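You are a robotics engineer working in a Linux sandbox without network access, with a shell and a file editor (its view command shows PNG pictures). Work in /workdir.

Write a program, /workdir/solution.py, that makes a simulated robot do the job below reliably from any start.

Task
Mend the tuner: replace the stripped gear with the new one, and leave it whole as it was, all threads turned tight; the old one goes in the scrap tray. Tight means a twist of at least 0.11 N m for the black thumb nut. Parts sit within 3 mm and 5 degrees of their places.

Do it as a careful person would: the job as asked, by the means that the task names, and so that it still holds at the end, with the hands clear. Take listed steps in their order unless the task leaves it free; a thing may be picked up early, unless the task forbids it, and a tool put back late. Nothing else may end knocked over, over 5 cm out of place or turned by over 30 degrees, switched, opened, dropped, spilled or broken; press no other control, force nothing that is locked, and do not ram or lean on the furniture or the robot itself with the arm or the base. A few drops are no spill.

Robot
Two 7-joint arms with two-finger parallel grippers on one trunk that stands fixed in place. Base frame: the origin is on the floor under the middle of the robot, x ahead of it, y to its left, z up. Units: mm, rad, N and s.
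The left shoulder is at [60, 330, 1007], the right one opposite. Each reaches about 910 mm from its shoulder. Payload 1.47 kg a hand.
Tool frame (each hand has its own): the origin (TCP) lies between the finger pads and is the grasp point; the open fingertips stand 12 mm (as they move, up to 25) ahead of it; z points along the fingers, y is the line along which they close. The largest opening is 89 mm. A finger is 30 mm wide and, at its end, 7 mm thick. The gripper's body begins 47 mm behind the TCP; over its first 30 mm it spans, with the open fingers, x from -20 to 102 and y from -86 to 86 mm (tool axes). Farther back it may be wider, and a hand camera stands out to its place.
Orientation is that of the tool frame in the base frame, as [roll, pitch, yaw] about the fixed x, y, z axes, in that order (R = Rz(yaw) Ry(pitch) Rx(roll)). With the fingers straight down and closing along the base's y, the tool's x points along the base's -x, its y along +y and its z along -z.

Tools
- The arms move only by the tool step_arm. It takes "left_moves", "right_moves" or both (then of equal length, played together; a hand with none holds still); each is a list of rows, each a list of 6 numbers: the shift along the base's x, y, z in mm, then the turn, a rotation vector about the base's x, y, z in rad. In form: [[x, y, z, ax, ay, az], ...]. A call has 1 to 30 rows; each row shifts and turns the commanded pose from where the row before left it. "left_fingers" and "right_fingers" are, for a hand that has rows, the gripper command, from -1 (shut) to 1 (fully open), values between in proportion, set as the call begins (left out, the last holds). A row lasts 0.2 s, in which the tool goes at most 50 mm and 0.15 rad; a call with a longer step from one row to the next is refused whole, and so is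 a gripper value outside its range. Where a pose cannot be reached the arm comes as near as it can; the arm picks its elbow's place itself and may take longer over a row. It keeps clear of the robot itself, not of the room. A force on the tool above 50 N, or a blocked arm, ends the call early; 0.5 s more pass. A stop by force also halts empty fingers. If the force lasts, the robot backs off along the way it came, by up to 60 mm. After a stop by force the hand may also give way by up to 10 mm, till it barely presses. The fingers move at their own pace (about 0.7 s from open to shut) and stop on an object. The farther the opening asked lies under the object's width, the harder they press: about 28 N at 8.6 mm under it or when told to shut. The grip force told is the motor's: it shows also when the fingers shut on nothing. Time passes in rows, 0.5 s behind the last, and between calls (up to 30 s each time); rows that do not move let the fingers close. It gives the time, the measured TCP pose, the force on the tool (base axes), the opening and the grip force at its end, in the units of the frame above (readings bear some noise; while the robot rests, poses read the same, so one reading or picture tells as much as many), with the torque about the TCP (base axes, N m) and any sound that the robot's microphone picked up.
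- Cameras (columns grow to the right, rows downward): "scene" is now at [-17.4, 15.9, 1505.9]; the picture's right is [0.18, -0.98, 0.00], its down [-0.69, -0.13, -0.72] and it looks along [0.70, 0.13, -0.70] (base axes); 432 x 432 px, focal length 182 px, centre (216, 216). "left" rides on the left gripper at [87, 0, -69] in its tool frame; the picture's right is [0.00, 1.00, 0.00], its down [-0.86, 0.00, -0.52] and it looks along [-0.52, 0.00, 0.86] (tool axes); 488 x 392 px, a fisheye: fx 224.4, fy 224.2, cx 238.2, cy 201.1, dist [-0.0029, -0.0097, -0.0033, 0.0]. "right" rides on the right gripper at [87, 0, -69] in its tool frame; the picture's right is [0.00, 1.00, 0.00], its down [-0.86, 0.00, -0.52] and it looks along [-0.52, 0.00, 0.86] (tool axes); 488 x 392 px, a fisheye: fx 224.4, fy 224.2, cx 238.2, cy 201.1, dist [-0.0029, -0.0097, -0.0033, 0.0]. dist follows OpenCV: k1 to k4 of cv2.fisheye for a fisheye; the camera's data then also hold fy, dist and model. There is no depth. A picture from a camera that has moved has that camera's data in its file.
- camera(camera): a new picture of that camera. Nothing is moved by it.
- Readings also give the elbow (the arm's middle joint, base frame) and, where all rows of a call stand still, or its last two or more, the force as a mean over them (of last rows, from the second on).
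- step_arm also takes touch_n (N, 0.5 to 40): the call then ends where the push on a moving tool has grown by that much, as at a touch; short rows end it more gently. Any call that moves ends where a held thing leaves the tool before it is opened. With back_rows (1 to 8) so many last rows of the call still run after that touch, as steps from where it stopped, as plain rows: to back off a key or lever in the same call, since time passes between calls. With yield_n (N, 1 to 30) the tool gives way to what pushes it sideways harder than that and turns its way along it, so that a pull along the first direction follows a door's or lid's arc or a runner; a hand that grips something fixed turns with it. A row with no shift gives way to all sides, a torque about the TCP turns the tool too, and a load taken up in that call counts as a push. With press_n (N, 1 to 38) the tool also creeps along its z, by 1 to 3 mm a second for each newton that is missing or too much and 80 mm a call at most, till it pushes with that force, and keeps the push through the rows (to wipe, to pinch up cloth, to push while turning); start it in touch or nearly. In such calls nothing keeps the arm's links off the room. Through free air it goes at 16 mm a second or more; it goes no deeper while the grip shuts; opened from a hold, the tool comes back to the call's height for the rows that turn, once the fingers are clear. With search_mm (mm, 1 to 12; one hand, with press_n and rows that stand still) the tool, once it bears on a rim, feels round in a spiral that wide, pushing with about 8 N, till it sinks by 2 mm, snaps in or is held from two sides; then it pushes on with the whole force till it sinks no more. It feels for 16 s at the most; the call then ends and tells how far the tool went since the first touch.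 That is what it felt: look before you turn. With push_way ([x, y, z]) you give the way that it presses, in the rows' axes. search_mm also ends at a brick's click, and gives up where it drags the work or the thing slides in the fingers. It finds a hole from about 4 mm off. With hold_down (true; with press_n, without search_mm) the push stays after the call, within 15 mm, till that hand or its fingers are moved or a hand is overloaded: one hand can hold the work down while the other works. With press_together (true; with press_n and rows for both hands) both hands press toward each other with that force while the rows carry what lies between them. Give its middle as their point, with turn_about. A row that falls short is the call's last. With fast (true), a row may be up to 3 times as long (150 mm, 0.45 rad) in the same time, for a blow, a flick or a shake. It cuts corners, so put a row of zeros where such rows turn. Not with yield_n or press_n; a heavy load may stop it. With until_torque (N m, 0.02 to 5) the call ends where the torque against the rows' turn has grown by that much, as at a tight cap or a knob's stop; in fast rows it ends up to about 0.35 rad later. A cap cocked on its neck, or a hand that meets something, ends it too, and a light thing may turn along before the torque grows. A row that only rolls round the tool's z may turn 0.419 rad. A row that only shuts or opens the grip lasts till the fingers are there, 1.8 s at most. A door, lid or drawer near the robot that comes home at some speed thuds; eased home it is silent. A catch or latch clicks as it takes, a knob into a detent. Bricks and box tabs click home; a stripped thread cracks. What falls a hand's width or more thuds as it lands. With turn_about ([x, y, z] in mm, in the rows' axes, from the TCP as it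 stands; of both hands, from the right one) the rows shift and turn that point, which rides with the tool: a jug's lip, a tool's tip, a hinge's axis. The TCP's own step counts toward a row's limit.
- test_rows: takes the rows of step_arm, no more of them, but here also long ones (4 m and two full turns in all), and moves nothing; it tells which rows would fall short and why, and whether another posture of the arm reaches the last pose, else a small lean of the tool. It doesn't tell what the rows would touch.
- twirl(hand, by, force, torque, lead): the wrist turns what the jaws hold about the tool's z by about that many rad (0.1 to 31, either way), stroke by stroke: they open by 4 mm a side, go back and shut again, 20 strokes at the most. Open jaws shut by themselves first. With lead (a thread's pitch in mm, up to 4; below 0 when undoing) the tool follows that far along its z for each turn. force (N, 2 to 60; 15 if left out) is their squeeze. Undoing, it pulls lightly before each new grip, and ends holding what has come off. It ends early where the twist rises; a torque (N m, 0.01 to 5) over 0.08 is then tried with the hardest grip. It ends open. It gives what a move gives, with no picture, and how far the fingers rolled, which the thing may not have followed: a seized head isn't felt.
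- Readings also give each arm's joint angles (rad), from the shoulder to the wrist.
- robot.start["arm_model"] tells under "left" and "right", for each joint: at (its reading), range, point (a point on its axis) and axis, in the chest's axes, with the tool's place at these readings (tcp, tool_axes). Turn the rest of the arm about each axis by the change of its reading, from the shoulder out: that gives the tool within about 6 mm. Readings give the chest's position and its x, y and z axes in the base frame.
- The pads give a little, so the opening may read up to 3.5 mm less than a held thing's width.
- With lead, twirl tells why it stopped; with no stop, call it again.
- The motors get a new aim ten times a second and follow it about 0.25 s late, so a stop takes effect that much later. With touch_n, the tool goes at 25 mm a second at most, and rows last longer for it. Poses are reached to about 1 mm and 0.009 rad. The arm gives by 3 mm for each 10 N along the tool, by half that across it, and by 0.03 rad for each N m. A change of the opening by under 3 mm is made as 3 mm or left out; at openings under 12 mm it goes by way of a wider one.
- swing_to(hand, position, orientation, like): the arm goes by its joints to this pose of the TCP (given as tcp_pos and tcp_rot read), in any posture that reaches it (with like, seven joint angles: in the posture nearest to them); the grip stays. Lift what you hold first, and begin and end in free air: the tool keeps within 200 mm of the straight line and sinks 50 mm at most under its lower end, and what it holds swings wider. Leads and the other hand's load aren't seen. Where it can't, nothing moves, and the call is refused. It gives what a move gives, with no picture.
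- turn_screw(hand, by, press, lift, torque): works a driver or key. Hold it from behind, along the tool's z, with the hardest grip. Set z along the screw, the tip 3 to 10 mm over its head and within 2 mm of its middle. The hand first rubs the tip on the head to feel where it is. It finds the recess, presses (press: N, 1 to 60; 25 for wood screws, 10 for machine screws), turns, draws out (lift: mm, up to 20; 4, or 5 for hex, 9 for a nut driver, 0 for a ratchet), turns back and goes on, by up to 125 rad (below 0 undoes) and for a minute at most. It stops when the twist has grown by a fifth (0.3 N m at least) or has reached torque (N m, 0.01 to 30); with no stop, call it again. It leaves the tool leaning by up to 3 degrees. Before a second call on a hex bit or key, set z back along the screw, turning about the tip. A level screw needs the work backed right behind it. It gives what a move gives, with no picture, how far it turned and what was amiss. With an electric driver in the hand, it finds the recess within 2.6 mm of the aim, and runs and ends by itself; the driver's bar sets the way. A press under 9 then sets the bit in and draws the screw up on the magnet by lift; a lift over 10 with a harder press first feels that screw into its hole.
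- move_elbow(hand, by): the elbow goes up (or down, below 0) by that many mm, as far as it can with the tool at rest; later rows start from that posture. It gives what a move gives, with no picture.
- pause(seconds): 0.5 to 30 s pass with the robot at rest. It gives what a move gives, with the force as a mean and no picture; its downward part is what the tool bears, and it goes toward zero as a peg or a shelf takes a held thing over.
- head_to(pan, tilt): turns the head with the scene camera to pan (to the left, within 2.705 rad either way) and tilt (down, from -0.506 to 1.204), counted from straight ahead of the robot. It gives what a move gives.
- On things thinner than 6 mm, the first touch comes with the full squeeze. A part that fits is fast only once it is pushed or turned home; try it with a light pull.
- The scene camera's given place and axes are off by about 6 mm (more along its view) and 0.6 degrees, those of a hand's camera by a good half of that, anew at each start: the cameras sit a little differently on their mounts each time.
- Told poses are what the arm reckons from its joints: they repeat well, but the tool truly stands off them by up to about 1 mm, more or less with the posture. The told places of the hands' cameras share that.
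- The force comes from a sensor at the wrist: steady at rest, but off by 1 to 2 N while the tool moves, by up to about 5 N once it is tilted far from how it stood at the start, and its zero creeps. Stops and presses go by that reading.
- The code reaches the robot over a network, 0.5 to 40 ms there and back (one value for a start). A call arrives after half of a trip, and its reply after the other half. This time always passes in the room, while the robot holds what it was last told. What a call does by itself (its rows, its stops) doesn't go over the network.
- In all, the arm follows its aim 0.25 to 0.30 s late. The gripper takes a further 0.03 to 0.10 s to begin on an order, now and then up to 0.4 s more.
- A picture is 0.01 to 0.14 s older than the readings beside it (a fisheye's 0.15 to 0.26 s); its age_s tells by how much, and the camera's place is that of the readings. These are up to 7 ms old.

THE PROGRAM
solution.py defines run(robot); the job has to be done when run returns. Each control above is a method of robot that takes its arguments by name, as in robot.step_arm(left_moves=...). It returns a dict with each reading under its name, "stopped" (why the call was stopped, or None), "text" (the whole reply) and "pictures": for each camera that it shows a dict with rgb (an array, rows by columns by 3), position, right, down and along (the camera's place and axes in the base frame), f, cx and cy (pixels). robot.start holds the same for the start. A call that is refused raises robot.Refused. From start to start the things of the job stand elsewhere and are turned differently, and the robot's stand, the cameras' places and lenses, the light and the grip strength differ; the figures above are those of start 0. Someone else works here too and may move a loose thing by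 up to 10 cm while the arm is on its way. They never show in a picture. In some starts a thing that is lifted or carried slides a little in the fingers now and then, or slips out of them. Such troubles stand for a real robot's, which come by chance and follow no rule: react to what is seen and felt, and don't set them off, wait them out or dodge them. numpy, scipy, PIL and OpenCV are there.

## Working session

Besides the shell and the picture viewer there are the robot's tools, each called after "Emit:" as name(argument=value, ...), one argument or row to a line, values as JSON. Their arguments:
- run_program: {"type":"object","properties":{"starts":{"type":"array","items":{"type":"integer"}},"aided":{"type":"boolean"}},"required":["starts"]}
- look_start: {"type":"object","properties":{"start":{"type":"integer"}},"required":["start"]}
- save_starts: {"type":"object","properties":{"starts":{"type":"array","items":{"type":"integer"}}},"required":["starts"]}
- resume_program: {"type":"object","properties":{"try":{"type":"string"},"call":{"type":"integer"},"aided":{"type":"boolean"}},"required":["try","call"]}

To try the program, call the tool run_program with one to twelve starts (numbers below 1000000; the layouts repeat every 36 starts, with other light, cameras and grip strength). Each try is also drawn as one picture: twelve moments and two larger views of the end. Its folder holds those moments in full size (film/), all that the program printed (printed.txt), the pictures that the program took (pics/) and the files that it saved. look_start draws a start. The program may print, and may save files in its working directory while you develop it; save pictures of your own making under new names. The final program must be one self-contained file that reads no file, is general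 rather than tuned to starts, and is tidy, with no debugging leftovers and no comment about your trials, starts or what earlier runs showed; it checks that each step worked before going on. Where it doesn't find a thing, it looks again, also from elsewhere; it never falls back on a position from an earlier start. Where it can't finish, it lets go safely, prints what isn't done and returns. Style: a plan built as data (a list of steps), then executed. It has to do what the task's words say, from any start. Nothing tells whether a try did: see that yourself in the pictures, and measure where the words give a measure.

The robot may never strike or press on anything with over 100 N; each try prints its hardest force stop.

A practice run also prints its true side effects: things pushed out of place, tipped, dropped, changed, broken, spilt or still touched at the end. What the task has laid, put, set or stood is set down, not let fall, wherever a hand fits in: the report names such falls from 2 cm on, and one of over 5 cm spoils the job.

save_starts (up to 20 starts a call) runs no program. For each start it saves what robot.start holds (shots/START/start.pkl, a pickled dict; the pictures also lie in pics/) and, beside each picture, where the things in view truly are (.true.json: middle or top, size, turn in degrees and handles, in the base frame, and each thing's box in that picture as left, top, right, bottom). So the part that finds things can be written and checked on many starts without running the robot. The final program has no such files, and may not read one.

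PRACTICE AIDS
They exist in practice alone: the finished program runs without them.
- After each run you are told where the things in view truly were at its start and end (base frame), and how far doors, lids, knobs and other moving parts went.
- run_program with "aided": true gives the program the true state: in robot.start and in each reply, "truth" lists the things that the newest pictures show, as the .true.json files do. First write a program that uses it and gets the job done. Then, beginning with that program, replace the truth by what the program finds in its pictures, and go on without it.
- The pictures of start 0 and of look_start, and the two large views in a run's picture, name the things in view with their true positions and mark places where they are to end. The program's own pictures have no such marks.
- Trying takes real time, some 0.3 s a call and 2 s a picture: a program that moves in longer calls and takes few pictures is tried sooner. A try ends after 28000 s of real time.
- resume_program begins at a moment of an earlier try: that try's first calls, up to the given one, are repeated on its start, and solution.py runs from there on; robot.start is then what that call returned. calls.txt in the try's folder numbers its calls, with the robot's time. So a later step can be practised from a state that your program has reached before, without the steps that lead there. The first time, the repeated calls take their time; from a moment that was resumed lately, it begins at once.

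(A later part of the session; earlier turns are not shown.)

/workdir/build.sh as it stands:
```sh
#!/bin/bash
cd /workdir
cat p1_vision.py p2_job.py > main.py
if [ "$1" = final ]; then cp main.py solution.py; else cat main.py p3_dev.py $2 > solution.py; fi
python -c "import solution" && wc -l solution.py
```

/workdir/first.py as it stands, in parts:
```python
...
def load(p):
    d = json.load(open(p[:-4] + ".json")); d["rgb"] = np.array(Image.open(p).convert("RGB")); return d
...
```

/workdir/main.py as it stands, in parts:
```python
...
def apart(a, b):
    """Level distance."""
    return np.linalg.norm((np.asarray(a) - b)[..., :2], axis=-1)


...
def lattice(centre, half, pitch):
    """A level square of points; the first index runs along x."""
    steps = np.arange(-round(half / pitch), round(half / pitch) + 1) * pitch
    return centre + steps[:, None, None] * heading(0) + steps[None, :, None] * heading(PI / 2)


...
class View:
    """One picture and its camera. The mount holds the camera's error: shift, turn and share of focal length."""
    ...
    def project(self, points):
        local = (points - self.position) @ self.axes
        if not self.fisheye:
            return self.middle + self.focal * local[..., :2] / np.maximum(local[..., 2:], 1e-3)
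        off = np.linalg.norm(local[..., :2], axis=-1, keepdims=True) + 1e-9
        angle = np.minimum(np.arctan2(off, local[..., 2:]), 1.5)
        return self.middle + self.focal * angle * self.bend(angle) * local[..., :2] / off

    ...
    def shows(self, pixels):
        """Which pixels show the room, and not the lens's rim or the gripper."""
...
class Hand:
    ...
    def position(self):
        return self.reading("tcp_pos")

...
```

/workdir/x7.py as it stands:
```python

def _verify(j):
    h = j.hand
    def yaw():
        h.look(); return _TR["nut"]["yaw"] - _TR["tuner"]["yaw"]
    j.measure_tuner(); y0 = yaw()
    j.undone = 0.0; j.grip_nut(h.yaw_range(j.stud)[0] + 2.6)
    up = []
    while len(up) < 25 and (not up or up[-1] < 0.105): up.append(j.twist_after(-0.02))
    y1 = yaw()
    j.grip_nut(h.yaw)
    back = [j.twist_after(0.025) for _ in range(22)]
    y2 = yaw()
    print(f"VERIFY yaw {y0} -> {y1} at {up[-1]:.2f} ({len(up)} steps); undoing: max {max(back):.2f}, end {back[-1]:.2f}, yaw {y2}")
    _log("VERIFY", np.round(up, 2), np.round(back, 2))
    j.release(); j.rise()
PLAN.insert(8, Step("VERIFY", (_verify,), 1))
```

View /workdir/runs/057_start291/film.png

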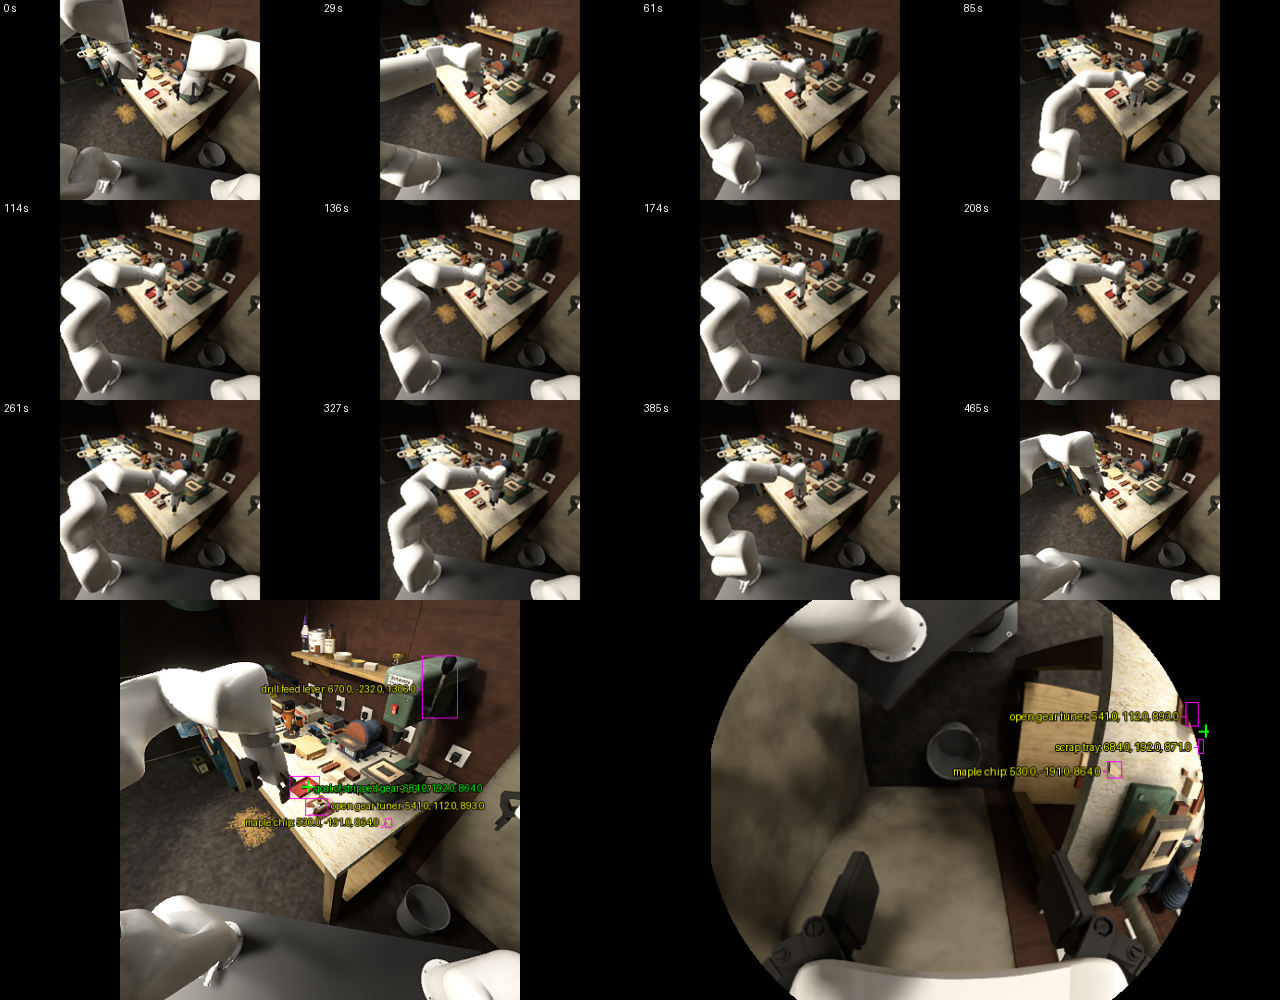

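```bash
cd /workdir; cat > endcheck.py <<'E'
import sys, glob, first, main as m, numpy as np, cv2
from PIL import Image, ImageDraw
def last_view(run, p, steep=1.6):
    for f in sorted(glob.glob(f"runs/{run}/pics/*.png"))[::-1]:
        if "scene" in f: continue
        v = m.View(first.load(f))
        pts = m.lattice(p, 22, 4)
        if v.shows(v.project(pts)).all() and m.apart(p, v.position) < steep * (v.position[2] - p[2]): return f, v
def tile(run, p, half):
    p = np.array(p, float); f, v = last_view(run, p)
    px = v.project(m.lattice(p, half, half / 150)).astype(np.float32)
    im = Image.fromarray(np.clip(cv2.remap(v.rgb, px, None, cv2.INTER_CUBIC), 0, 255).astype(np.uint8)[::-1, ::-1])
    ImageDraw.Draw(im).text((3, 3), run + " " + f.split("/")[-1], fill=(0, 0, 255)); return im
def sheet(items):
    W = Image.new("RGB", (301 * min(4, len(items)), 301 * ((len(items) + 3) // 4)))
    for k, it in enumerate(items): W.paste(tile(*it), (301 * (k % 4), 301 * (k // 4)))
    W.save("v/c.png")
E
python -c "
import endcheck as e
e.sheet([('057_start291',[684,192,869],70),('057_start293',[689,179,869],70),('057_start296',[637,-43,910],35),('057_start298',[637,28,910],35)])"
cat > xv.py <<'E'
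import numpy as np
from main import *
E
tail -4 runs/057_start298/calls.txt; ls runs/057_start298/pics/*.png | tail -3
```

```text
344 636.6 s step_arm
345 638.3 s step_arm
346 642.2 s step_arm
347 643.3 s step_arm
runs/057_start298/pics/321_left.png
runs/057_start298/pics/328_left.png
runs/057_start298/pics/383_left.png
```

View /workdir/v/c.png

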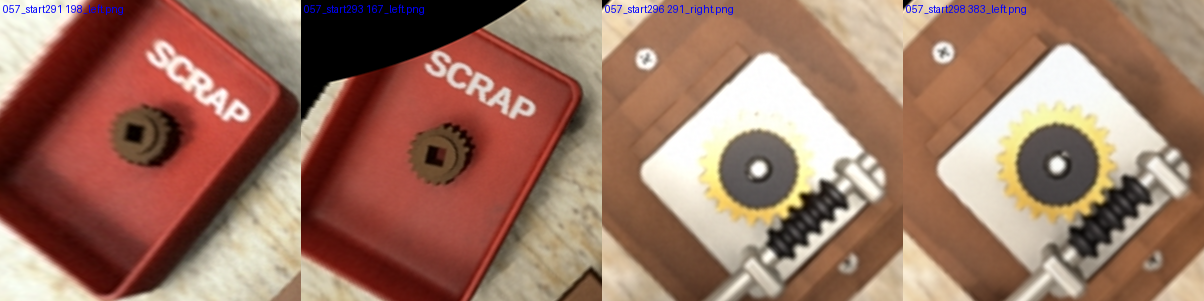

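```bash
cd /workdir; sed 's/^PLAN.insert.*/PLAN[:] = PLAN[:4] + [Step("VERIFY", (_verify,), 1)]/' x7.py > x10.py; ./build.sh dev x10.py
```

```text
1723 solution.py
```

Emit:
resume_program(
  try="057_start298",
  call=347,
  aided=true,
)

```text
start 298: the program ran to its end; ended at 785 s after 79 calls; force stops 0; side effects: none; picture: runs/058_start298/film.png
truly, at the start (base frame, mm): new gear middle [527.0, 28.0, 865.0], turned 173.0 degrees; black thumb nut middle [636.0, 28.0, 914.0], turned -135.0 degrees; stripped gear middle [636.0, 28.0, 905.0], turned -135.0 degrees; scrap tray inside top [739.0, 152.0, 864.0], turned -116.0 degrees; drill feed lever middle [740.0, -303.0, 1306.0], turned to -0.0 degrees (shut 0.0, open 100.0); open gear tuner middle [612.0, 40.0, 893.0], turned -135.0 degrees; drill chuck middle [792.0, -240.0, 1137.0], turned to 0.0 degrees (shut 0.0, open 360.0); maple chip middle [601.0, -262.0, 864.0], turned -158.0 degrees
truly, at the end (base frame, mm): new gear middle [636.0, 28.0, 905.0], turned -135.0 degrees; black thumb nut middle [636.0, 28.0, 914.0], turned -65.0 degrees; stripped gear middle [739.0, 152.0, 869.0], turned 165.0 degrees; scrap tray inside top [739.0, 152.0, 864.0], turned -116.0 degrees; open gear tuner middle [612.0, 40.0, 893.0], turned -135.0 degrees; walnut chip middle [778.0, -49.0, 865.0], turned -146.0 degrees; scrap tray middle [739.0, 152.0, 871.0], turned -116.0 degrees; maple chip middle [838.0, 25.0, 865.0], turned -116.0 degrees; maple heel block middle [849.0, -28.0, 875.0], turned -135.0 degrees; walnut heel block middle [880.0, -102.0, 875.0], turned -135.0 degrees; maple chip middle [601.0, -262.0, 864.0], turned -158.0 degrees; mahogany brace middle [928.0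, 13.0, 869.0], turned -135.0 degrees; maple brace middle [963.0, 55.0, 869.0], turned -135.0 degrees; drill chuck middle [792.0, -240.0, 1137.0], turned to 0.0 degrees (shut 0.0, open 360.0); drill switch middle [752.0, -201.0, 1249.0], turned to -12.0 degrees (shut -12.0, open 12.0); drill quill middle [792.0, -240.0, 1210.0], slid to -0.0 (shut 0.0, open 60.0)
truly, parts that move: drill feed lever turns from 0 (shut) to 100 (open) degrees: -0 at the start, -0 to -0 on the way, -0 at the end; drill chuck turns from 0 (shut) to 360 (open) degrees: 0 at the start, 0 to 0 on the way, 0 at the end; sander switch turns from -12 (shut) to 12 (open) degrees: -12 at the start, -12 to -12 on the way, -12 at the end; drill switch turns from -12 (shut) to 12 (open) degrees: -12 at the start, -12 to -12 on the way, -12 at the end; drill quill slides from 0 (shut) to 60 (open) mm: -0 at the start, -0 to -0 on the way, -0 at the end; beige wood slides from 0 (shut) to 15 (open) mm: 0 at the start, 0 to 0 on the way, 0 at the end
VERIFY yaw 32.0 -> 33.0 at 0.12 (2 steps); undoing: max 0.15, end 0.03, yaw 70.0
The tuner is mended.
t=785 real=171
```

```bash
cd /workdir; ./build.sh final; cmp solution.py final_v3.py && echo same; grep -h -E "VERIFY|TROUBLE|feel_top" runs/058*/log.txt | cut -c1-420
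```

```text
1603 solution.py
same
 717.9 feel_top  0.00 16 -> 50.85
 722.5 feel_top  0.00 -> 58.20
 745.7 #41 ==== VERIFY
 782.6 VERIFY [0.1  0.12] [0.07 0.12 0.15 0.12 0.12 0.11 0.09 0.08 0.08 0.07 0.06 0.05 0.04 0.04 0.03 0.03 0.01 0.01 0.02 0.03 0.02 0.03]
```

```bash
cd /workdir; cmp solution.py final_v3.py && echo "final build in place"; grep -n "#" solution.py | grep -i -E "start [0-9]|run |trial|tried|debug" ; grep -c "print(" solution.py
```

```text
final build in place
3
```

Emit:
run_program(
  starts=[302,304,305,307,309,311,313,315,317,320,322,324],
)

```text
start 302: the program ran to its end; ended at 430 s after 231 calls; force stops 0; side effects: none; picture: runs/059_start302/film.png
truly, at the start (base frame, mm): new gear middle [658.0, 15.0, 865.0], turned -142.0 degrees; black thumb nut middle [566.0, 28.0, 914.0], turned -135.0 degrees; stripped gear middle [566.0, 28.0, 905.0], turned -135.0 degrees; scrap tray inside top [689.0, 122.0, 864.0], turned -157.0 degrees; open gear tuner middle [541.0, 40.0, 893.0], turned -135.0 degrees; maple chip middle [530.0, -262.0, 864.0], turned -158.0 degrees; drill chuck middle [721.0, -240.0, 1137.0], turned to 0.0 degrees (shut 0.0, open 360.0); drill feed lever middle [670.0, -303.0, 1306.0], turned to -0.0 degrees (shut 0.0, open 100.0); walnut chip middle [707.0, -49.0, 865.0], turned -146.0 degrees
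truly, at the end (base frame, mm): new gear middle [566.0, 28.0, 905.0], turned -135.0 degrees; black thumb nut middle [566.0, 28.0, 914.0], turned -1.0 degrees; stripped gear middle [689.0, 122.0, 869.0], turned 161.0 degrees; scrap tray inside top [689.0, 122.0, 864.0], turned -157.0 degrees; open gear tuner middle [542.0, 40.0, 893.0], turned -136.0 degrees; maple chip middle [530.0, -262.0, 864.0], turned -158.0 degrees; drill feed lever middle [670.0, -303.0, 1306.0], turned to -0.0 degrees (shut 0.0, open 100.0); scrap tray middle [689.0, 122.0, 871.0], turned -157.0 degrees; drill switch middle [682.0, -201.0, 1249.0], turned to -12.0 degrees (shut -12.0, open 12.0)
truly, parts that move: drill chuck turns from 0 (shut) to 360 (open) degrees: 0 at the start, 0 to 0 on the way, 0 at the end; drill feed lever turns from 0 (shut) to 100 (open) degrees: -0 at the start, -0 to -0 on the way, -0 at the end; drill switch turns from -12 (shut) to 12 (open) degrees: -12 at the start, -12 to -12 on the way, -12 at the end; drill quill slides from 0 (shut) to 60 (open) mm: -0 at the start, -0 to -0 on the way, -0 at the end; beige wood slides from 0 (shut) to 15 (open) mm: 0 at the start, 0 to 0 on the way, 0 at the end; beige wood slides from 0 (shut) to 4 (open) mm: 0 at the start, 0 to 0 on the way, 0 at the end
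The tuner is mended.

start 304: the program ran to its end; ended at 507 s after 257 calls; force stops 0; side effects: none; picture: runs/059_start304/film.png
truly, at the start (base frame, mm): new gear middle [543.0, -271.0, 865.0], turned 20.0 degrees; black thumb nut middle [601.0, -78.0, 914.0], turned -135.0 degrees; stripped gear middle [601.0, -78.0, 905.0], turned -135.0 degrees; scrap tray inside top [674.0, 52.0, 864.0], turned -123.0 degrees; open gear tuner middle [577.0, -66.0, 893.0], turned -135.0 degrees; drill switch middle [717.0, -307.0, 1249.0], turned to -12.0 degrees (shut -12.0, open 12.0); drill feed lever middle [705.0, -409.0, 1306.0], turned to -0.0 degrees (shut 0.0, open 100.0); scrap tray middle [674.0, 52.0, 871.0], turned -123.0 degrees
truly, at the end (base frame, mm): new gear middle [601.0, -78.0, 905.0], turned 47.0 degrees; black thumb nut middle [601.0, -78.0, 914.0], turned -78.0 degrees; stripped gear middle [675.0, 51.0, 869.0], turned -149.0 degrees; scrap tray inside top [674.0, 52.0, 864.0], turned -123.0 degrees; open gear tuner middle [577.0, -65.0, 893.0], turned -136.0 degrees; maple chip middle [566.0, -368.0, 864.0], turned -158.0 degrees; drill switch middle [717.0, -307.0, 1249.0], turned to -12.0 degrees (shut -12.0, open 12.0); drill chuck middle [757.0, -346.0, 1137.0], turned to 0.0 degrees (shut 0.0, open 360.0); drill quill middle [757.0, -346.0, 1210.0], slid to -0.0 (shut 0.0, open 60.0); drill feed lever middle [705.0, -409.0, 1306.0], turned to -0.0 degrees (shut 0.0, open 100.0)
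truly, parts that move: drill switch turns from -12 (shut) to 12 (open) degrees: -12 at the start, -12 to -12 on the way, -12 at the end; drill feed lever turns from 0 (shut) to 100 (open) degrees: -0 at the start, -0 to -0 on the way, -0 at the end; drill chuck turns from 0 (shut) to 360 (open) degrees: 0 at the start, 0 to 0 on the way, 0 at the end; drill quill slides from 0 (shut) to 60 (open) mm: -0 at the start, -0 to -0 on the way, -0 at the end; beige wood slides from 0 (shut) to 15 (open) mm: 0 at the start, 0 to 0 on the way, 0 at the end; beige wood slides from 0 (shut) to 4 (open) mm: 0 at the start, 0 to 0 on the way, 0 at the end
screw the thumb nut on tight: the thumb nut has moved
The tuner is mended.

start 305: the program ran to its end; ended at 485 s after 260 calls; force stops 0; side effects: none; picture: runs/059_start305/film.png
truly, at the start (base frame, mm): new gear middle [467.0, 26.0, 865.0], turned 80.0 degrees; black thumb nut middle [636.0, 28.0, 914.0], turned -135.0 degrees; stripped gear middle [636.0, 28.0, 905.0], turned -135.0 degrees; scrap tray inside top [748.0, 131.0, 864.0], turned -107.0 degrees; open gear tuner middle [612.0, 40.0, 893.0], turned -135.0 degrees; drill switch middle [752.0, -201.0, 1249.0], turned to -12.0 degrees (shut -12.0, open 12.0); maple chip middle [601.0, -262.0, 864.0], turned -158.0 degrees; drill chuck middle [792.0, -240.0, 1137.0], turned to 0.0 degrees (shut 0.0, open 360.0)
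truly, at the end (base frame, mm): new gear middle [636.0, 28.0, 905.0], turned 134.0 degrees; black thumb nut middle [636.0, 28.0, 914.0], turned 2.0 degrees; stripped gear middle [745.0, 131.0, 869.0], turned 164.0 degrees; scrap tray inside top [748.0, 131.0, 864.0], turned -107.0 degrees; open gear tuner middle [612.0, 41.0, 893.0], turned -136.0 degrees; maple chip middle [601.0, -262.0, 864.0], turned -158.0 degrees
truly, parts that move: drill switch turns from -12 (shut) to 12 (open) degrees: -12 at the start, -12 to -12 on the way, -12 at the end; drill chuck turns from 0 (shut) to 360 (open) degrees: 0 at the start, 0 to 0 on the way, 0 at the end; drill feed lever turns from 0 (shut) to 100 (open) degrees: -0 at the start, -0 to -0 on the way, -0 at the end; drill quill slides from 0 (shut) to 60 (open) mm: -0 at the start, -0 to -0 on the way, -0 at the end; beige wood slides from 0 (shut) to 15 (open) mm: 0 at the start, 0 to 0 on the way, 0 at the end
seat the new gear: the part slipped out of the fingers
The tuner is mended.

start 307: the program ran to its end; ended at 497 s after 258 calls; force stops 0; side effects: none; picture: runs/059_start307/film.png
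truly, at the start (base frame, mm): new gear middle [696.0, -65.0, 865.0], turned -31.0 degrees; black thumb nut middle [636.0, 28.0, 914.0], turned -135.0 degrees; stripped gear middle [636.0, 28.0, 905.0], turned -135.0 degrees; scrap tray inside top [494.0, -65.0, 864.0], turned -49.0 degrees; scrap tray middle [494.0, -65.0, 871.0], turned -49.0 degrees; open gear tuner middle [612.0, 40.0, 893.0], turned -135.0 degrees; maple chip middle [601.0, -262.0, 864.0], turned -158.0 degrees; drill feed lever middle [740.0, -303.0, 1306.0], turned to -0.0 degrees (shut 0.0, open 100.0)
truly, at the end (base frame, mm): new gear middle [637.0, 28.0, 905.0], turned -46.0 degrees; black thumb nut middle [637.0, 28.0, 914.0], turned 9.0 degrees; stripped gear middle [495.0, -65.0, 869.0], turned -149.0 degrees; scrap tray inside top [494.0, -65.0, 864.0], turned -49.0 degrees; scrap tray middle [494.0, -65.0, 871.0], turned -49.0 degrees; maple chip middle [601.0, -262.0, 864.0], turned -158.0 degrees; drill switch middle [752.0, -201.0, 1249.0], turned to -12.0 degrees (shut -12.0, open 12.0); open gear tuner middle [613.0, 40.0, 893.0], turned -136.0 degrees; drill feed lever middle [740.0, -303.0, 1306.0], turned to -0.0 degrees (shut 0.0, open 100.0); drill chuck middle [792.0, -240.0, 1137.0], turned to 0.0 degrees (shut 0.0, open 360.0); drill quill middle [792.0, -240.0, 1210.0], slid to -0.0 (shut 0.0, open 60.0)
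truly, parts that move: drill feed lever turns from 0 (shut) to 100 (open) degrees: -0 at the start, -0 to -0 on the way, -0 at the end; drill switch turns from -12 (shut) to 12 (open) degrees: -12 at the start, -12 to -12 on the way, -12 at the end; drill chuck turns from 0 (shut) to 360 (open) degrees: 0 at the start, 0 to 0 on the way, 0 at the end; drill quill slides from 0 (shut) to 60 (open) mm: -0 at the start, -0 to -0 on the way, -0 at the end; beige wood slides from 0 (shut) to 15 (open) mm: 0 at the start, 0 to 0 on the way, 0 at the end; beige wood slides from 0 (shut) to 4 (open) mm: 0 at the start, 0 to 0 on the way, 0 at the end
seat the new gear: the new gear has moved
The tuner is mended.

start 309: the program ran to its end; ended at 443 s after 232 calls; force stops 0; side effects: none; picture: runs/059_start309/film.png
truly, at the start (base frame, mm): new gear middle [451.0, -61.0, 865.0], turned -72.0 degrees; black thumb nut middle [636.0, 28.0, 914.0], turned -135.0 degrees; stripped gear middle [636.0, 28.0, 905.0], turned -135.0 degrees; scrap tray inside top [558.0, -107.0, 864.0], turned 177.0 degrees; scrap tray middle [558.0, -107.0, 871.0], turned 177.0 degrees; open gear tuner middle [612.0, 40.0, 893.0], turned -135.0 degrees; maple chip middle [601.0, -262.0, 864.0], turned -158.0 degrees; drill switch middle [752.0, -201.0, 1249.0], turned to -12.0 degrees (shut -12.0, open 12.0); drill feed lever middle [740.0, -303.0, 1306.0], turned to -0.0 degrees (shut 0.0, open 100.0); drill chuck middle [792.0, -240.0, 1137.0], turned to 0.0 degrees (shut 0.0, open 360.0); drill quill middle [792.0, -240.0, 1210.0], slid to -0.0 (shut 0.0, open 60.0)
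truly, at the end (base frame, mm): new gear middle [637.0, 28.0, 905.0], turned -47.0 degrees; black thumb nut middle [637.0, 28.0, 914.0], turned -10.0 degrees; stripped gear middle [559.0, -107.0, 869.0], turned 138.0 degrees; scrap tray inside top [558.0, -107.0, 864.0], turned 177.0 degrees; open gear tuner middle [613.0, 41.0, 893.0], turned -136.0 degrees; maple chip middle [601.0, -262.0, 864.0], turned -158.0 degrees
truly, parts that move: drill switch turns from -12 (shut) to 12 (open) degrees: -12 at the start, -12 to -12 on the way, -12 at the end; drill feed lever turns from 0 (shut) to 100 (open) degrees: -0 at the start, -0 to -0 on the way, -0 at the end; drill chuck turns from 0 (shut) to 360 (open) degrees: 0 at the start, 0 to 0 on the way, 0 at the end; drill quill slides from 0 (shut) to 60 (open) mm: -0 at the start, -0 to -0 on the way, -0 at the end; beige wood slides from 0 (shut) to 15 (open) mm: 0 at the start, 0 to 0 on the way, 0 at the end; beige wood slides from 0 (shut) to 4 (open) mm: 0 at the start, 0 to 0 on the way, 0 at the end
The tuner is mended.

start 311: the program ran to its end; ended at 464 s after 243 calls; force stops 0; side effects: none; picture: runs/059_start311/film.png
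truly, at the start (base frame, mm): new gear middle [527.0, -220.0, 865.0], turned 148.0 degrees; black thumb nut middle [601.0, -78.0, 914.0], turned -135.0 degrees; stripped gear middle [601.0, -78.0, 905.0], turned -135.0 degrees; scrap tray inside top [716.0, 22.0, 864.0], turned -156.0 degrees; open gear tuner middle [577.0, -66.0, 893.0], turned -135.0 degrees; maple chip middle [566.0, -368.0, 864.0], turned -158.0 degrees; drill switch middle [717.0, -307.0, 1249.0], turned to -12.0 degrees (shut -12.0, open 12.0)
truly, at the end (base frame, mm): new gear middle [602.0, -78.0, 905.0], turned 134.0 degrees; black thumb nut middle [601.0, -78.0, 914.0], turned 10.0 degrees; stripped gear middle [717.0, 21.0, 869.0], turned 155.0 degrees; scrap tray inside top [716.0, 23.0, 864.0], turned -156.0 degrees; maple chip middle [566.0, -368.0, 864.0], turned -158.0 degrees; open gear tuner middle [577.0, -66.0, 893.0], turned -136.0 degrees; drill feed lever middle [705.0, -409.0, 1306.0], turned to -0.0 degrees (shut 0.0, open 100.0); drill switch middle [717.0, -307.0, 1249.0], turned to -12.0 degrees (shut -12.0, open 12.0)
truly, parts that move: drill switch turns from -12 (shut) to 12 (open) degrees: -12 at the start, -12 to -12 on the way, -12 at the end; drill feed lever turns from 0 (shut) to 100 (open) degrees: -0 at the start, -0 to -0 on the way, -0 at the end; drill chuck turns from 0 (shut) to 360 (open) degrees: 0 at the start, 0 to 0 on the way, 0 at the end; drill quill slides from 0 (shut) to 60 (open) mm: -0 at the start, -0 to -0 on the way, -0 at the end; beige wood slides from 0 (shut) to 15 (open) mm: 0 at the start, 0 to 0 on the way, 0 at the end; beige wood slides from 0 (shut) to 4 (open) mm: 0 at the start, 0 to 0 on the way, 0 at the end
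The tuner is mended.

start 313: the program ran to its end; ended at 439 s after 232 calls; force stops 0; side effects: none; picture: runs/059_start313/film.png
truly, at the start (base frame, mm): new gear middle [600.0, -66.0, 865.0], turned 8.0 degrees; black thumb nut middle [636.0, 28.0, 914.0], turned -135.0 degrees; stripped gear middle [636.0, 28.0, 905.0], turned -135.0 degrees; scrap tray inside top [733.0, 109.0, 864.0], turned -148.0 degrees; open gear tuner middle [612.0, 40.0, 893.0], turned -135.0 degrees; maple chip middle [601.0, -262.0, 864.0], turned -158.0 degrees; drill chuck middle [792.0, -240.0, 1137.0], turned to 0.0 degrees (shut 0.0, open 360.0)
truly, at the end (base frame, mm): new gear middle [637.0, 28.0, 905.0], turned -46.0 degrees; black thumb nut middle [637.0, 28.0, 914.0], turned -3.0 degrees; stripped gear middle [735.0, 108.0, 869.0], turned 162.0 degrees; scrap tray inside top [733.0, 109.0, 864.0], turned -148.0 degrees; open gear tuner middle [612.0, 40.0, 893.0], turned -136.0 degrees; maple chip middle [601.0, -262.0, 864.0], turned -158.0 degrees
truly, parts that move: drill chuck turns from 0 (shut) to 360 (open) degrees: 0 at the start, 0 to 0 on the way, 0 at the end; drill feed lever turns from 0 (shut) to 100 (open) degrees: -0 at the start, -0 to -0 on the way, -0 at the end; drill switch turns from -12 (shut) to 12 (open) degrees: -12 at the start, -12 to -12 on the way, -12 at the end; drill quill slides from 0 (shut) to 60 (open) mm: -0 at the start, -0 to -0 on the way, -0 at the end; beige wood slides from 0 (shut) to 15 (open) mm: 0 at the start, 0 to 0 on the way, 0 at the end; beige wood slides from 0 (shut) to 4 (open) mm: 0 at the start, 0 to 0 on the way, 0 at the end
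The tuner is mended.

start 315: the program ran to its end; ended at 434 s after 228 calls; force stops 0; side effects: none; picture: runs/059_start315/film.png
truly, at the start (base frame, mm): new gear middle [379.0, 7.0, 865.0], turned -171.0 degrees; black thumb nut middle [495.0, 28.0, 914.0], turned -135.0 degrees; stripped gear middle [495.0, 28.0, 905.0], turned -135.0 degrees; scrap tray inside top [638.0, 114.0, 864.0], turned -134.0 degrees; open gear tuner middle [471.0, 40.0, 893.0], turned -135.0 degrees; drill chuck middle [651.0, -240.0, 1137.0], turned to 0.0 degrees (shut 0.0, open 360.0); drill quill middle [651.0, -240.0, 1210.0], slid to -0.0 (shut 0.0, open 60.0); maple chip middle [460.0, -262.0, 864.0], turned -158.0 degrees; drill feed lever middle [599.0, -303.0, 1306.0], turned to -0.0 degrees (shut 0.0, open 100.0); walnut chip middle [636.0, -49.0, 865.0], turned -146.0 degrees; maple heel block middle [707.0, -28.0, 875.0], turned -135.0 degrees; scrap tray middle [638.0, 114.0, 871.0], turned -134.0 degrees; maple chip middle [696.0, 25.0, 865.0], turned -116.0 degrees; walnut heel block middle [739.0, -102.0, 875.0], turned -135.0 degrees
truly, at the end (base frame, mm): new gear middle [495.0, 29.0, 905.0], turned -136.0 degrees; black thumb nut middle [494.0, 29.0, 914.0], turned -6.0 degrees; stripped gear middle [638.0, 114.0, 869.0], turned 159.0 degrees; scrap tray inside top [638.0, 114.0, 864.0], turned -134.0 degrees; open gear tuner middle [470.0, 41.0, 893.0], turned -136.0 degrees; maple chip middle [460.0, -262.0, 864.0], turned -158.0 degrees; drill feed lever middle [599.0, -303.0, 1306.0], turned to -0.0 degrees (shut 0.0, open 100.0); drill switch middle [611.0, -201.0, 1249.0], turned to -12.0 degrees (shut -12.0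, open 12.0); drill chuck middle [651.0, -240.0, 1137.0], turned to 0.0 degrees (shut 0.0, open 360.0); drill quill middle [651.0, -240.0, 1210.0], slid to -0.0 (shut 0.0, open 60.0); scrap tray middle [638.0, 114.0, 871.0], turned -134.0 degrees
truly, parts that move: drill chuck turns from 0 (shut) to 360 (open) degrees: 0 at the start, 0 to 0 on the way, 0 at the end; drill quill slides from 0 (shut) to 60 (open) mm: -0 at the start, -0 to -0 on the way, -0 at the end; drill feed lever turns from 0 (shut) to 100 (open) degrees: -0 at the start, -0 to -0 on the way, -0 at the end; drill switch turns from -12 (shut) to 12 (open) degrees: -12 at the start, -12 to -12 on the way, -12 at the end; beige wood slides from 0 (shut) to 15 (open) mm: 0 at the start, 0 to 0 on the way, 0 at the end; beige wood slides from 0 (shut) to 4 (open) mm: 0 at the start, 0 to 0 on the way, 0 at the end
The tuner is mended.

start 317: the program ran to its end; ended at 457 s after 252 calls; force stops 0; side effects: none; picture: runs/059_start317/film.png
truly, at the start (base frame, mm): new gear middle [339.0, -91.0, 865.0], turned -127.0 degrees; black thumb nut middle [530.0, -7.0, 914.0], turned -135.0 degrees; stripped gear middle [530.0, -7.0, 905.0], turned -135.0 degrees; scrap tray inside top [660.0, 72.0, 864.0], turned -103.0 degrees; drill switch middle [646.0, -236.0, 1249.0], turned to -12.0 degrees (shut -12.0, open 12.0); drill feed lever middle [634.0, -338.0, 1306.0], turned to -0.0 degrees (shut 0.0, open 100.0); drill quill middle [686.0, -276.0, 1210.0], slid to -0.0 (shut 0.0, open 60.0); drill chuck middle [686.0, -276.0, 1137.0], turned to 0.0 degrees (shut 0.0, open 360.0); open gear tuner middle [506.0, 5.0, 893.0], turned -135.0 degrees; maple chip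 middle [495.0, -297.0, 864.0], turned -158.0 degrees
truly, at the end (base frame, mm): new gear middle [531.0, -7.0, 905.0], turned -137.0 degrees; black thumb nut middle [531.0, -7.0, 914.0], turned -16.0 degrees; stripped gear middle [661.0, 72.0, 869.0], turned -146.0 degrees; scrap tray inside top [660.0, 72.0, 864.0], turned -103.0 degrees; drill switch middle [646.0, -236.0, 1249.0], turned to -12.0 degrees (shut -12.0, open 12.0); maple chip middle [495.0, -297.0, 864.0], turned -158.0 degrees; drill chuck middle [686.0, -276.0, 1137.0], turned to 0.0 degrees (shut 0.0, open 360.0); drill quill middle [686.0, -276.0, 1210.0], slid to -0.0 (shut 0.0, open 60.0); open gear tuner middle [507.0, 5.0, 893.0], turned -136.0 degrees; drill feed lever middle [634.0, -338.0, 1306.0], turned to -0.0 degrees (shut 0.0, open 100.0); walnut chip middle [672.0, -85.0, 865.0], turned -146.0 degrees
truly, parts that move: drill switch turns from -12 (shut) to 12 (open) degrees: -12 at the start, -12 to -12 on the way, -12 at the end; drill feed lever turns from 0 (shut) to 100 (open) degrees: -0 at the start, -0 to -0 on the way, -0 at the end; drill quill slides from 0 (shut) to 60 (open) mm: -0 at the start, -0 to -0 on the way, -0 at the end; drill chuck turns from 0 (shut) to 360 (open) degrees: 0 at the start, 0 to 0 on the way, 0 at the end; beige wood slides from 0 (shut) to 15 (open) mm: 0 at the start, 0 to 0 on the way, 0 at the end; beige wood slides from 0 (shut) to 4 (open) mm: 0 at the start, 0 to 0 on the way, 0 at the end
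seat the new gear: the new gear has moved
The tuner is mended.

start 320: the program ran to its end; ended at 632 s after 335 calls; force stops 0; side effects: none; picture: runs/059_start320/film.png
truly, at the start (base frame, mm): new gear middle [410.0, 88.0, 865.0], turned 87.0 degrees; black thumb nut middle [566.0, 99.0, 914.0], turned -135.0 degrees; stripped gear middle [566.0, 99.0, 905.0], turned -135.0 degrees; scrap tray inside top [457.0, -32.0, 864.0], turned 72.0 degrees; open gear tuner middle [541.0, 111.0, 893.0], turned -135.0 degrees; drill switch middle [682.0, -130.0, 1249.0], turned to -12.0 degrees (shut -12.0, open 12.0); drill feed lever middle [670.0, -232.0, 1306.0], turned to -0.0 degrees (shut 0.0, open 100.0); scrap tray middle [457.0, -32.0, 871.0], turned 72.0 degrees; drill chuck middle [721.0, -170.0, 1137.0], turned to 0.0 degrees (shut 0.0, open 360.0); maple chip middle [530.0, -191.0, 864.0], turned -158.0 degrees
truly, at the end (base frame, mm): new gear middle [565.0, 99.0, 905.0], turned 133.0 degrees; black thumb nut middle [565.0, 99.0, 914.0], turned -7.0 degrees; stripped gear middle [457.0, -32.0, 869.0], turned 144.0 degrees; scrap tray inside top [457.0, -32.0, 864.0], turned 72.0 degrees; open gear tuner middle [541.0, 112.0, 893.0], turned -136.0 degrees; scrap tray middle [457.0, -32.0, 871.0], turned 72.0 degrees; maple chip middle [530.0, -191.0, 864.0], turned -158.0 degrees; drill feed lever middle [670.0, -232.0, 1306.0], turned to -0.0 degrees (shut 0.0, open 100.0)
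truly, parts that move: drill switch turns from -12 (shut) to 12 (open) degrees: -12 at the start, -12 to -12 on the way, -12 at the end; drill feed lever turns from 0 (shut) to 100 (open) degrees: -0 at the start, -0 to -0 on the way, -0 at the end; drill chuck turns from 0 (shut) to 360 (open) degrees: 0 at the start, 0 to 0 on the way, 0 at the end; drill quill slides from 0 (shut) to 60 (open) mm: -0 at the start, -0 to -0 on the way, -0 at the end; beige wood slides from 0 (shut) to 15 (open) mm: 0 at the start, 0 to 0 on the way, 0 at the end; beige wood slides from 0 (shut) to 4 (open) mm: 0 at the start, 0 to 0 on the way, 0 at the end; beige wood slides from 0 (shut) to 12 (open) mm: 0 at the start, 0 to 0 on the way, 0 at the end
seat the new gear: the new gear slid in the fingers
screw the thumb nut on tight: the part slipped out of the fingers
screw the thumb nut on tight: the nut's thread did not catch
The tuner is mended.

start 322: the program ran to its end; ended at 438 s after 229 calls; force stops 0; side effects: none; picture: runs/059_start322/film.png
truly, at the start (base frame, mm): new gear middle [419.0, -218.0, 865.0], turned -25.0 degrees; black thumb nut middle [601.0, -148.0, 914.0], turned -135.0 degrees; stripped gear middle [601.0, -148.0, 905.0], turned -135.0 degrees; scrap tray inside top [719.0, -12.0, 864.0], turned -107.0 degrees; open gear tuner middle [577.0, -136.0, 893.0], turned -135.0 degrees; drill switch middle [717.0, -378.0, 1249.0], turned to -12.0 degrees (shut -12.0, open 12.0); maple chip middle [566.0, -438.0, 864.0], turned -158.0 degrees
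truly, at the end (base frame, mm): new gear middle [601.0, -149.0, 905.0], turned -47.0 degrees; black thumb nut middle [601.0, -148.0, 914.0], turned 10.0 degrees; stripped gear middle [721.0, -12.0, 869.0], turned -155.0 degrees; scrap tray inside top [719.0, -12.0, 864.0], turned -107.0 degrees; open gear tuner middle [577.0, -136.0, 893.0], turned -136.0 degrees; drill switch middle [717.0, -378.0, 1249.0], turned to -12.0 degrees (shut -12.0, open 12.0); maple chip middle [566.0, -438.0, 864.0], turned -158.0 degrees
truly, parts that move: drill switch turns from -12 (shut) to 12 (open) degrees: -12 at the start, -12 to -12 on the way, -12 at the end; drill chuck turns from 0 (shut) to 360 (open) degrees: 0 at the start, 0 to 0 on the way, 0 at the end; drill quill slides from 0 (shut) to 60 (open) mm: -0 at the start, -0 to -0 on the way, -0 at the end; drill feed lever turns from 0 (shut) to 100 (open) degrees: -0 at the start, -0 to -0 on the way, -0 at the end; beige wood slides from 0 (shut) to 15 (open) mm: 0 at the start, 0 to 0 on the way, 0 at the end; beige wood slides from 0 (shut) to 4 (open) mm: 0 at the start, 0 to 0 on the way, 0 at the end
The tuner is mended.

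start 324: the program ran to its end; ended at 432 s after 231 calls; force stops 0; side effects: none; picture: runs/059_start324/film.png
truly, at the start (base frame, mm): new gear middle [483.0, -13.0, 865.0], turned 122.0 degrees; black thumb nut middle [601.0, 64.0, 914.0], turned -135.0 degrees; stripped gear middle [601.0, 64.0, 905.0], turned -135.0 degrees; scrap tray inside top [731.0, 137.0, 864.0], turned -140.0 degrees; drill chuck middle [757.0, -205.0, 1137.0], turned to 0.0 degrees (shut 0.0, open 360.0); open gear tuner middle [577.0, 76.0, 893.0], turned -135.0 degrees; maple chip middle [566.0, -226.0, 864.0], turned -158.0 degrees
truly, at the end (base frame, mm): new gear middle [601.0, 63.0, 905.0], turned 134.0 degrees; black thumb nut middle [601.0, 63.0, 914.0], turned 1.0 degrees; stripped gear middle [731.0, 136.0, 869.0], turned 164.0 degrees; scrap tray inside top [731.0, 137.0, 864.0], turned -140.0 degrees; open gear tuner middle [577.0, 76.0, 893.0], turned -136.0 degrees; maple chip middle [566.0, -226.0, 864.0], turned -158.0 degrees
truly, parts that move: drill chuck turns from 0 (shut) to 360 (open) degrees: 0 at the start, 0 to 0 on the way, 0 at the end; drill feed lever turns from 0 (shut) to 100 (open) degrees: -0 at the start, -0 to -0 on the way, -0 at the end; drill quill slides from 0 (shut) to 60 (open) mm: -0 at the start, -0 to -0 on the way, -0 at the end; drill switch turns from -12 (shut) to 12 (open) degrees: -12 at the start, -12 to -12 on the way, -12 at the end; beige wood slides from 0 (shut) to 15 (open) mm: 0 at the start, 0 to 0 on the way, 0 at the end
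The tuner is mended.
```

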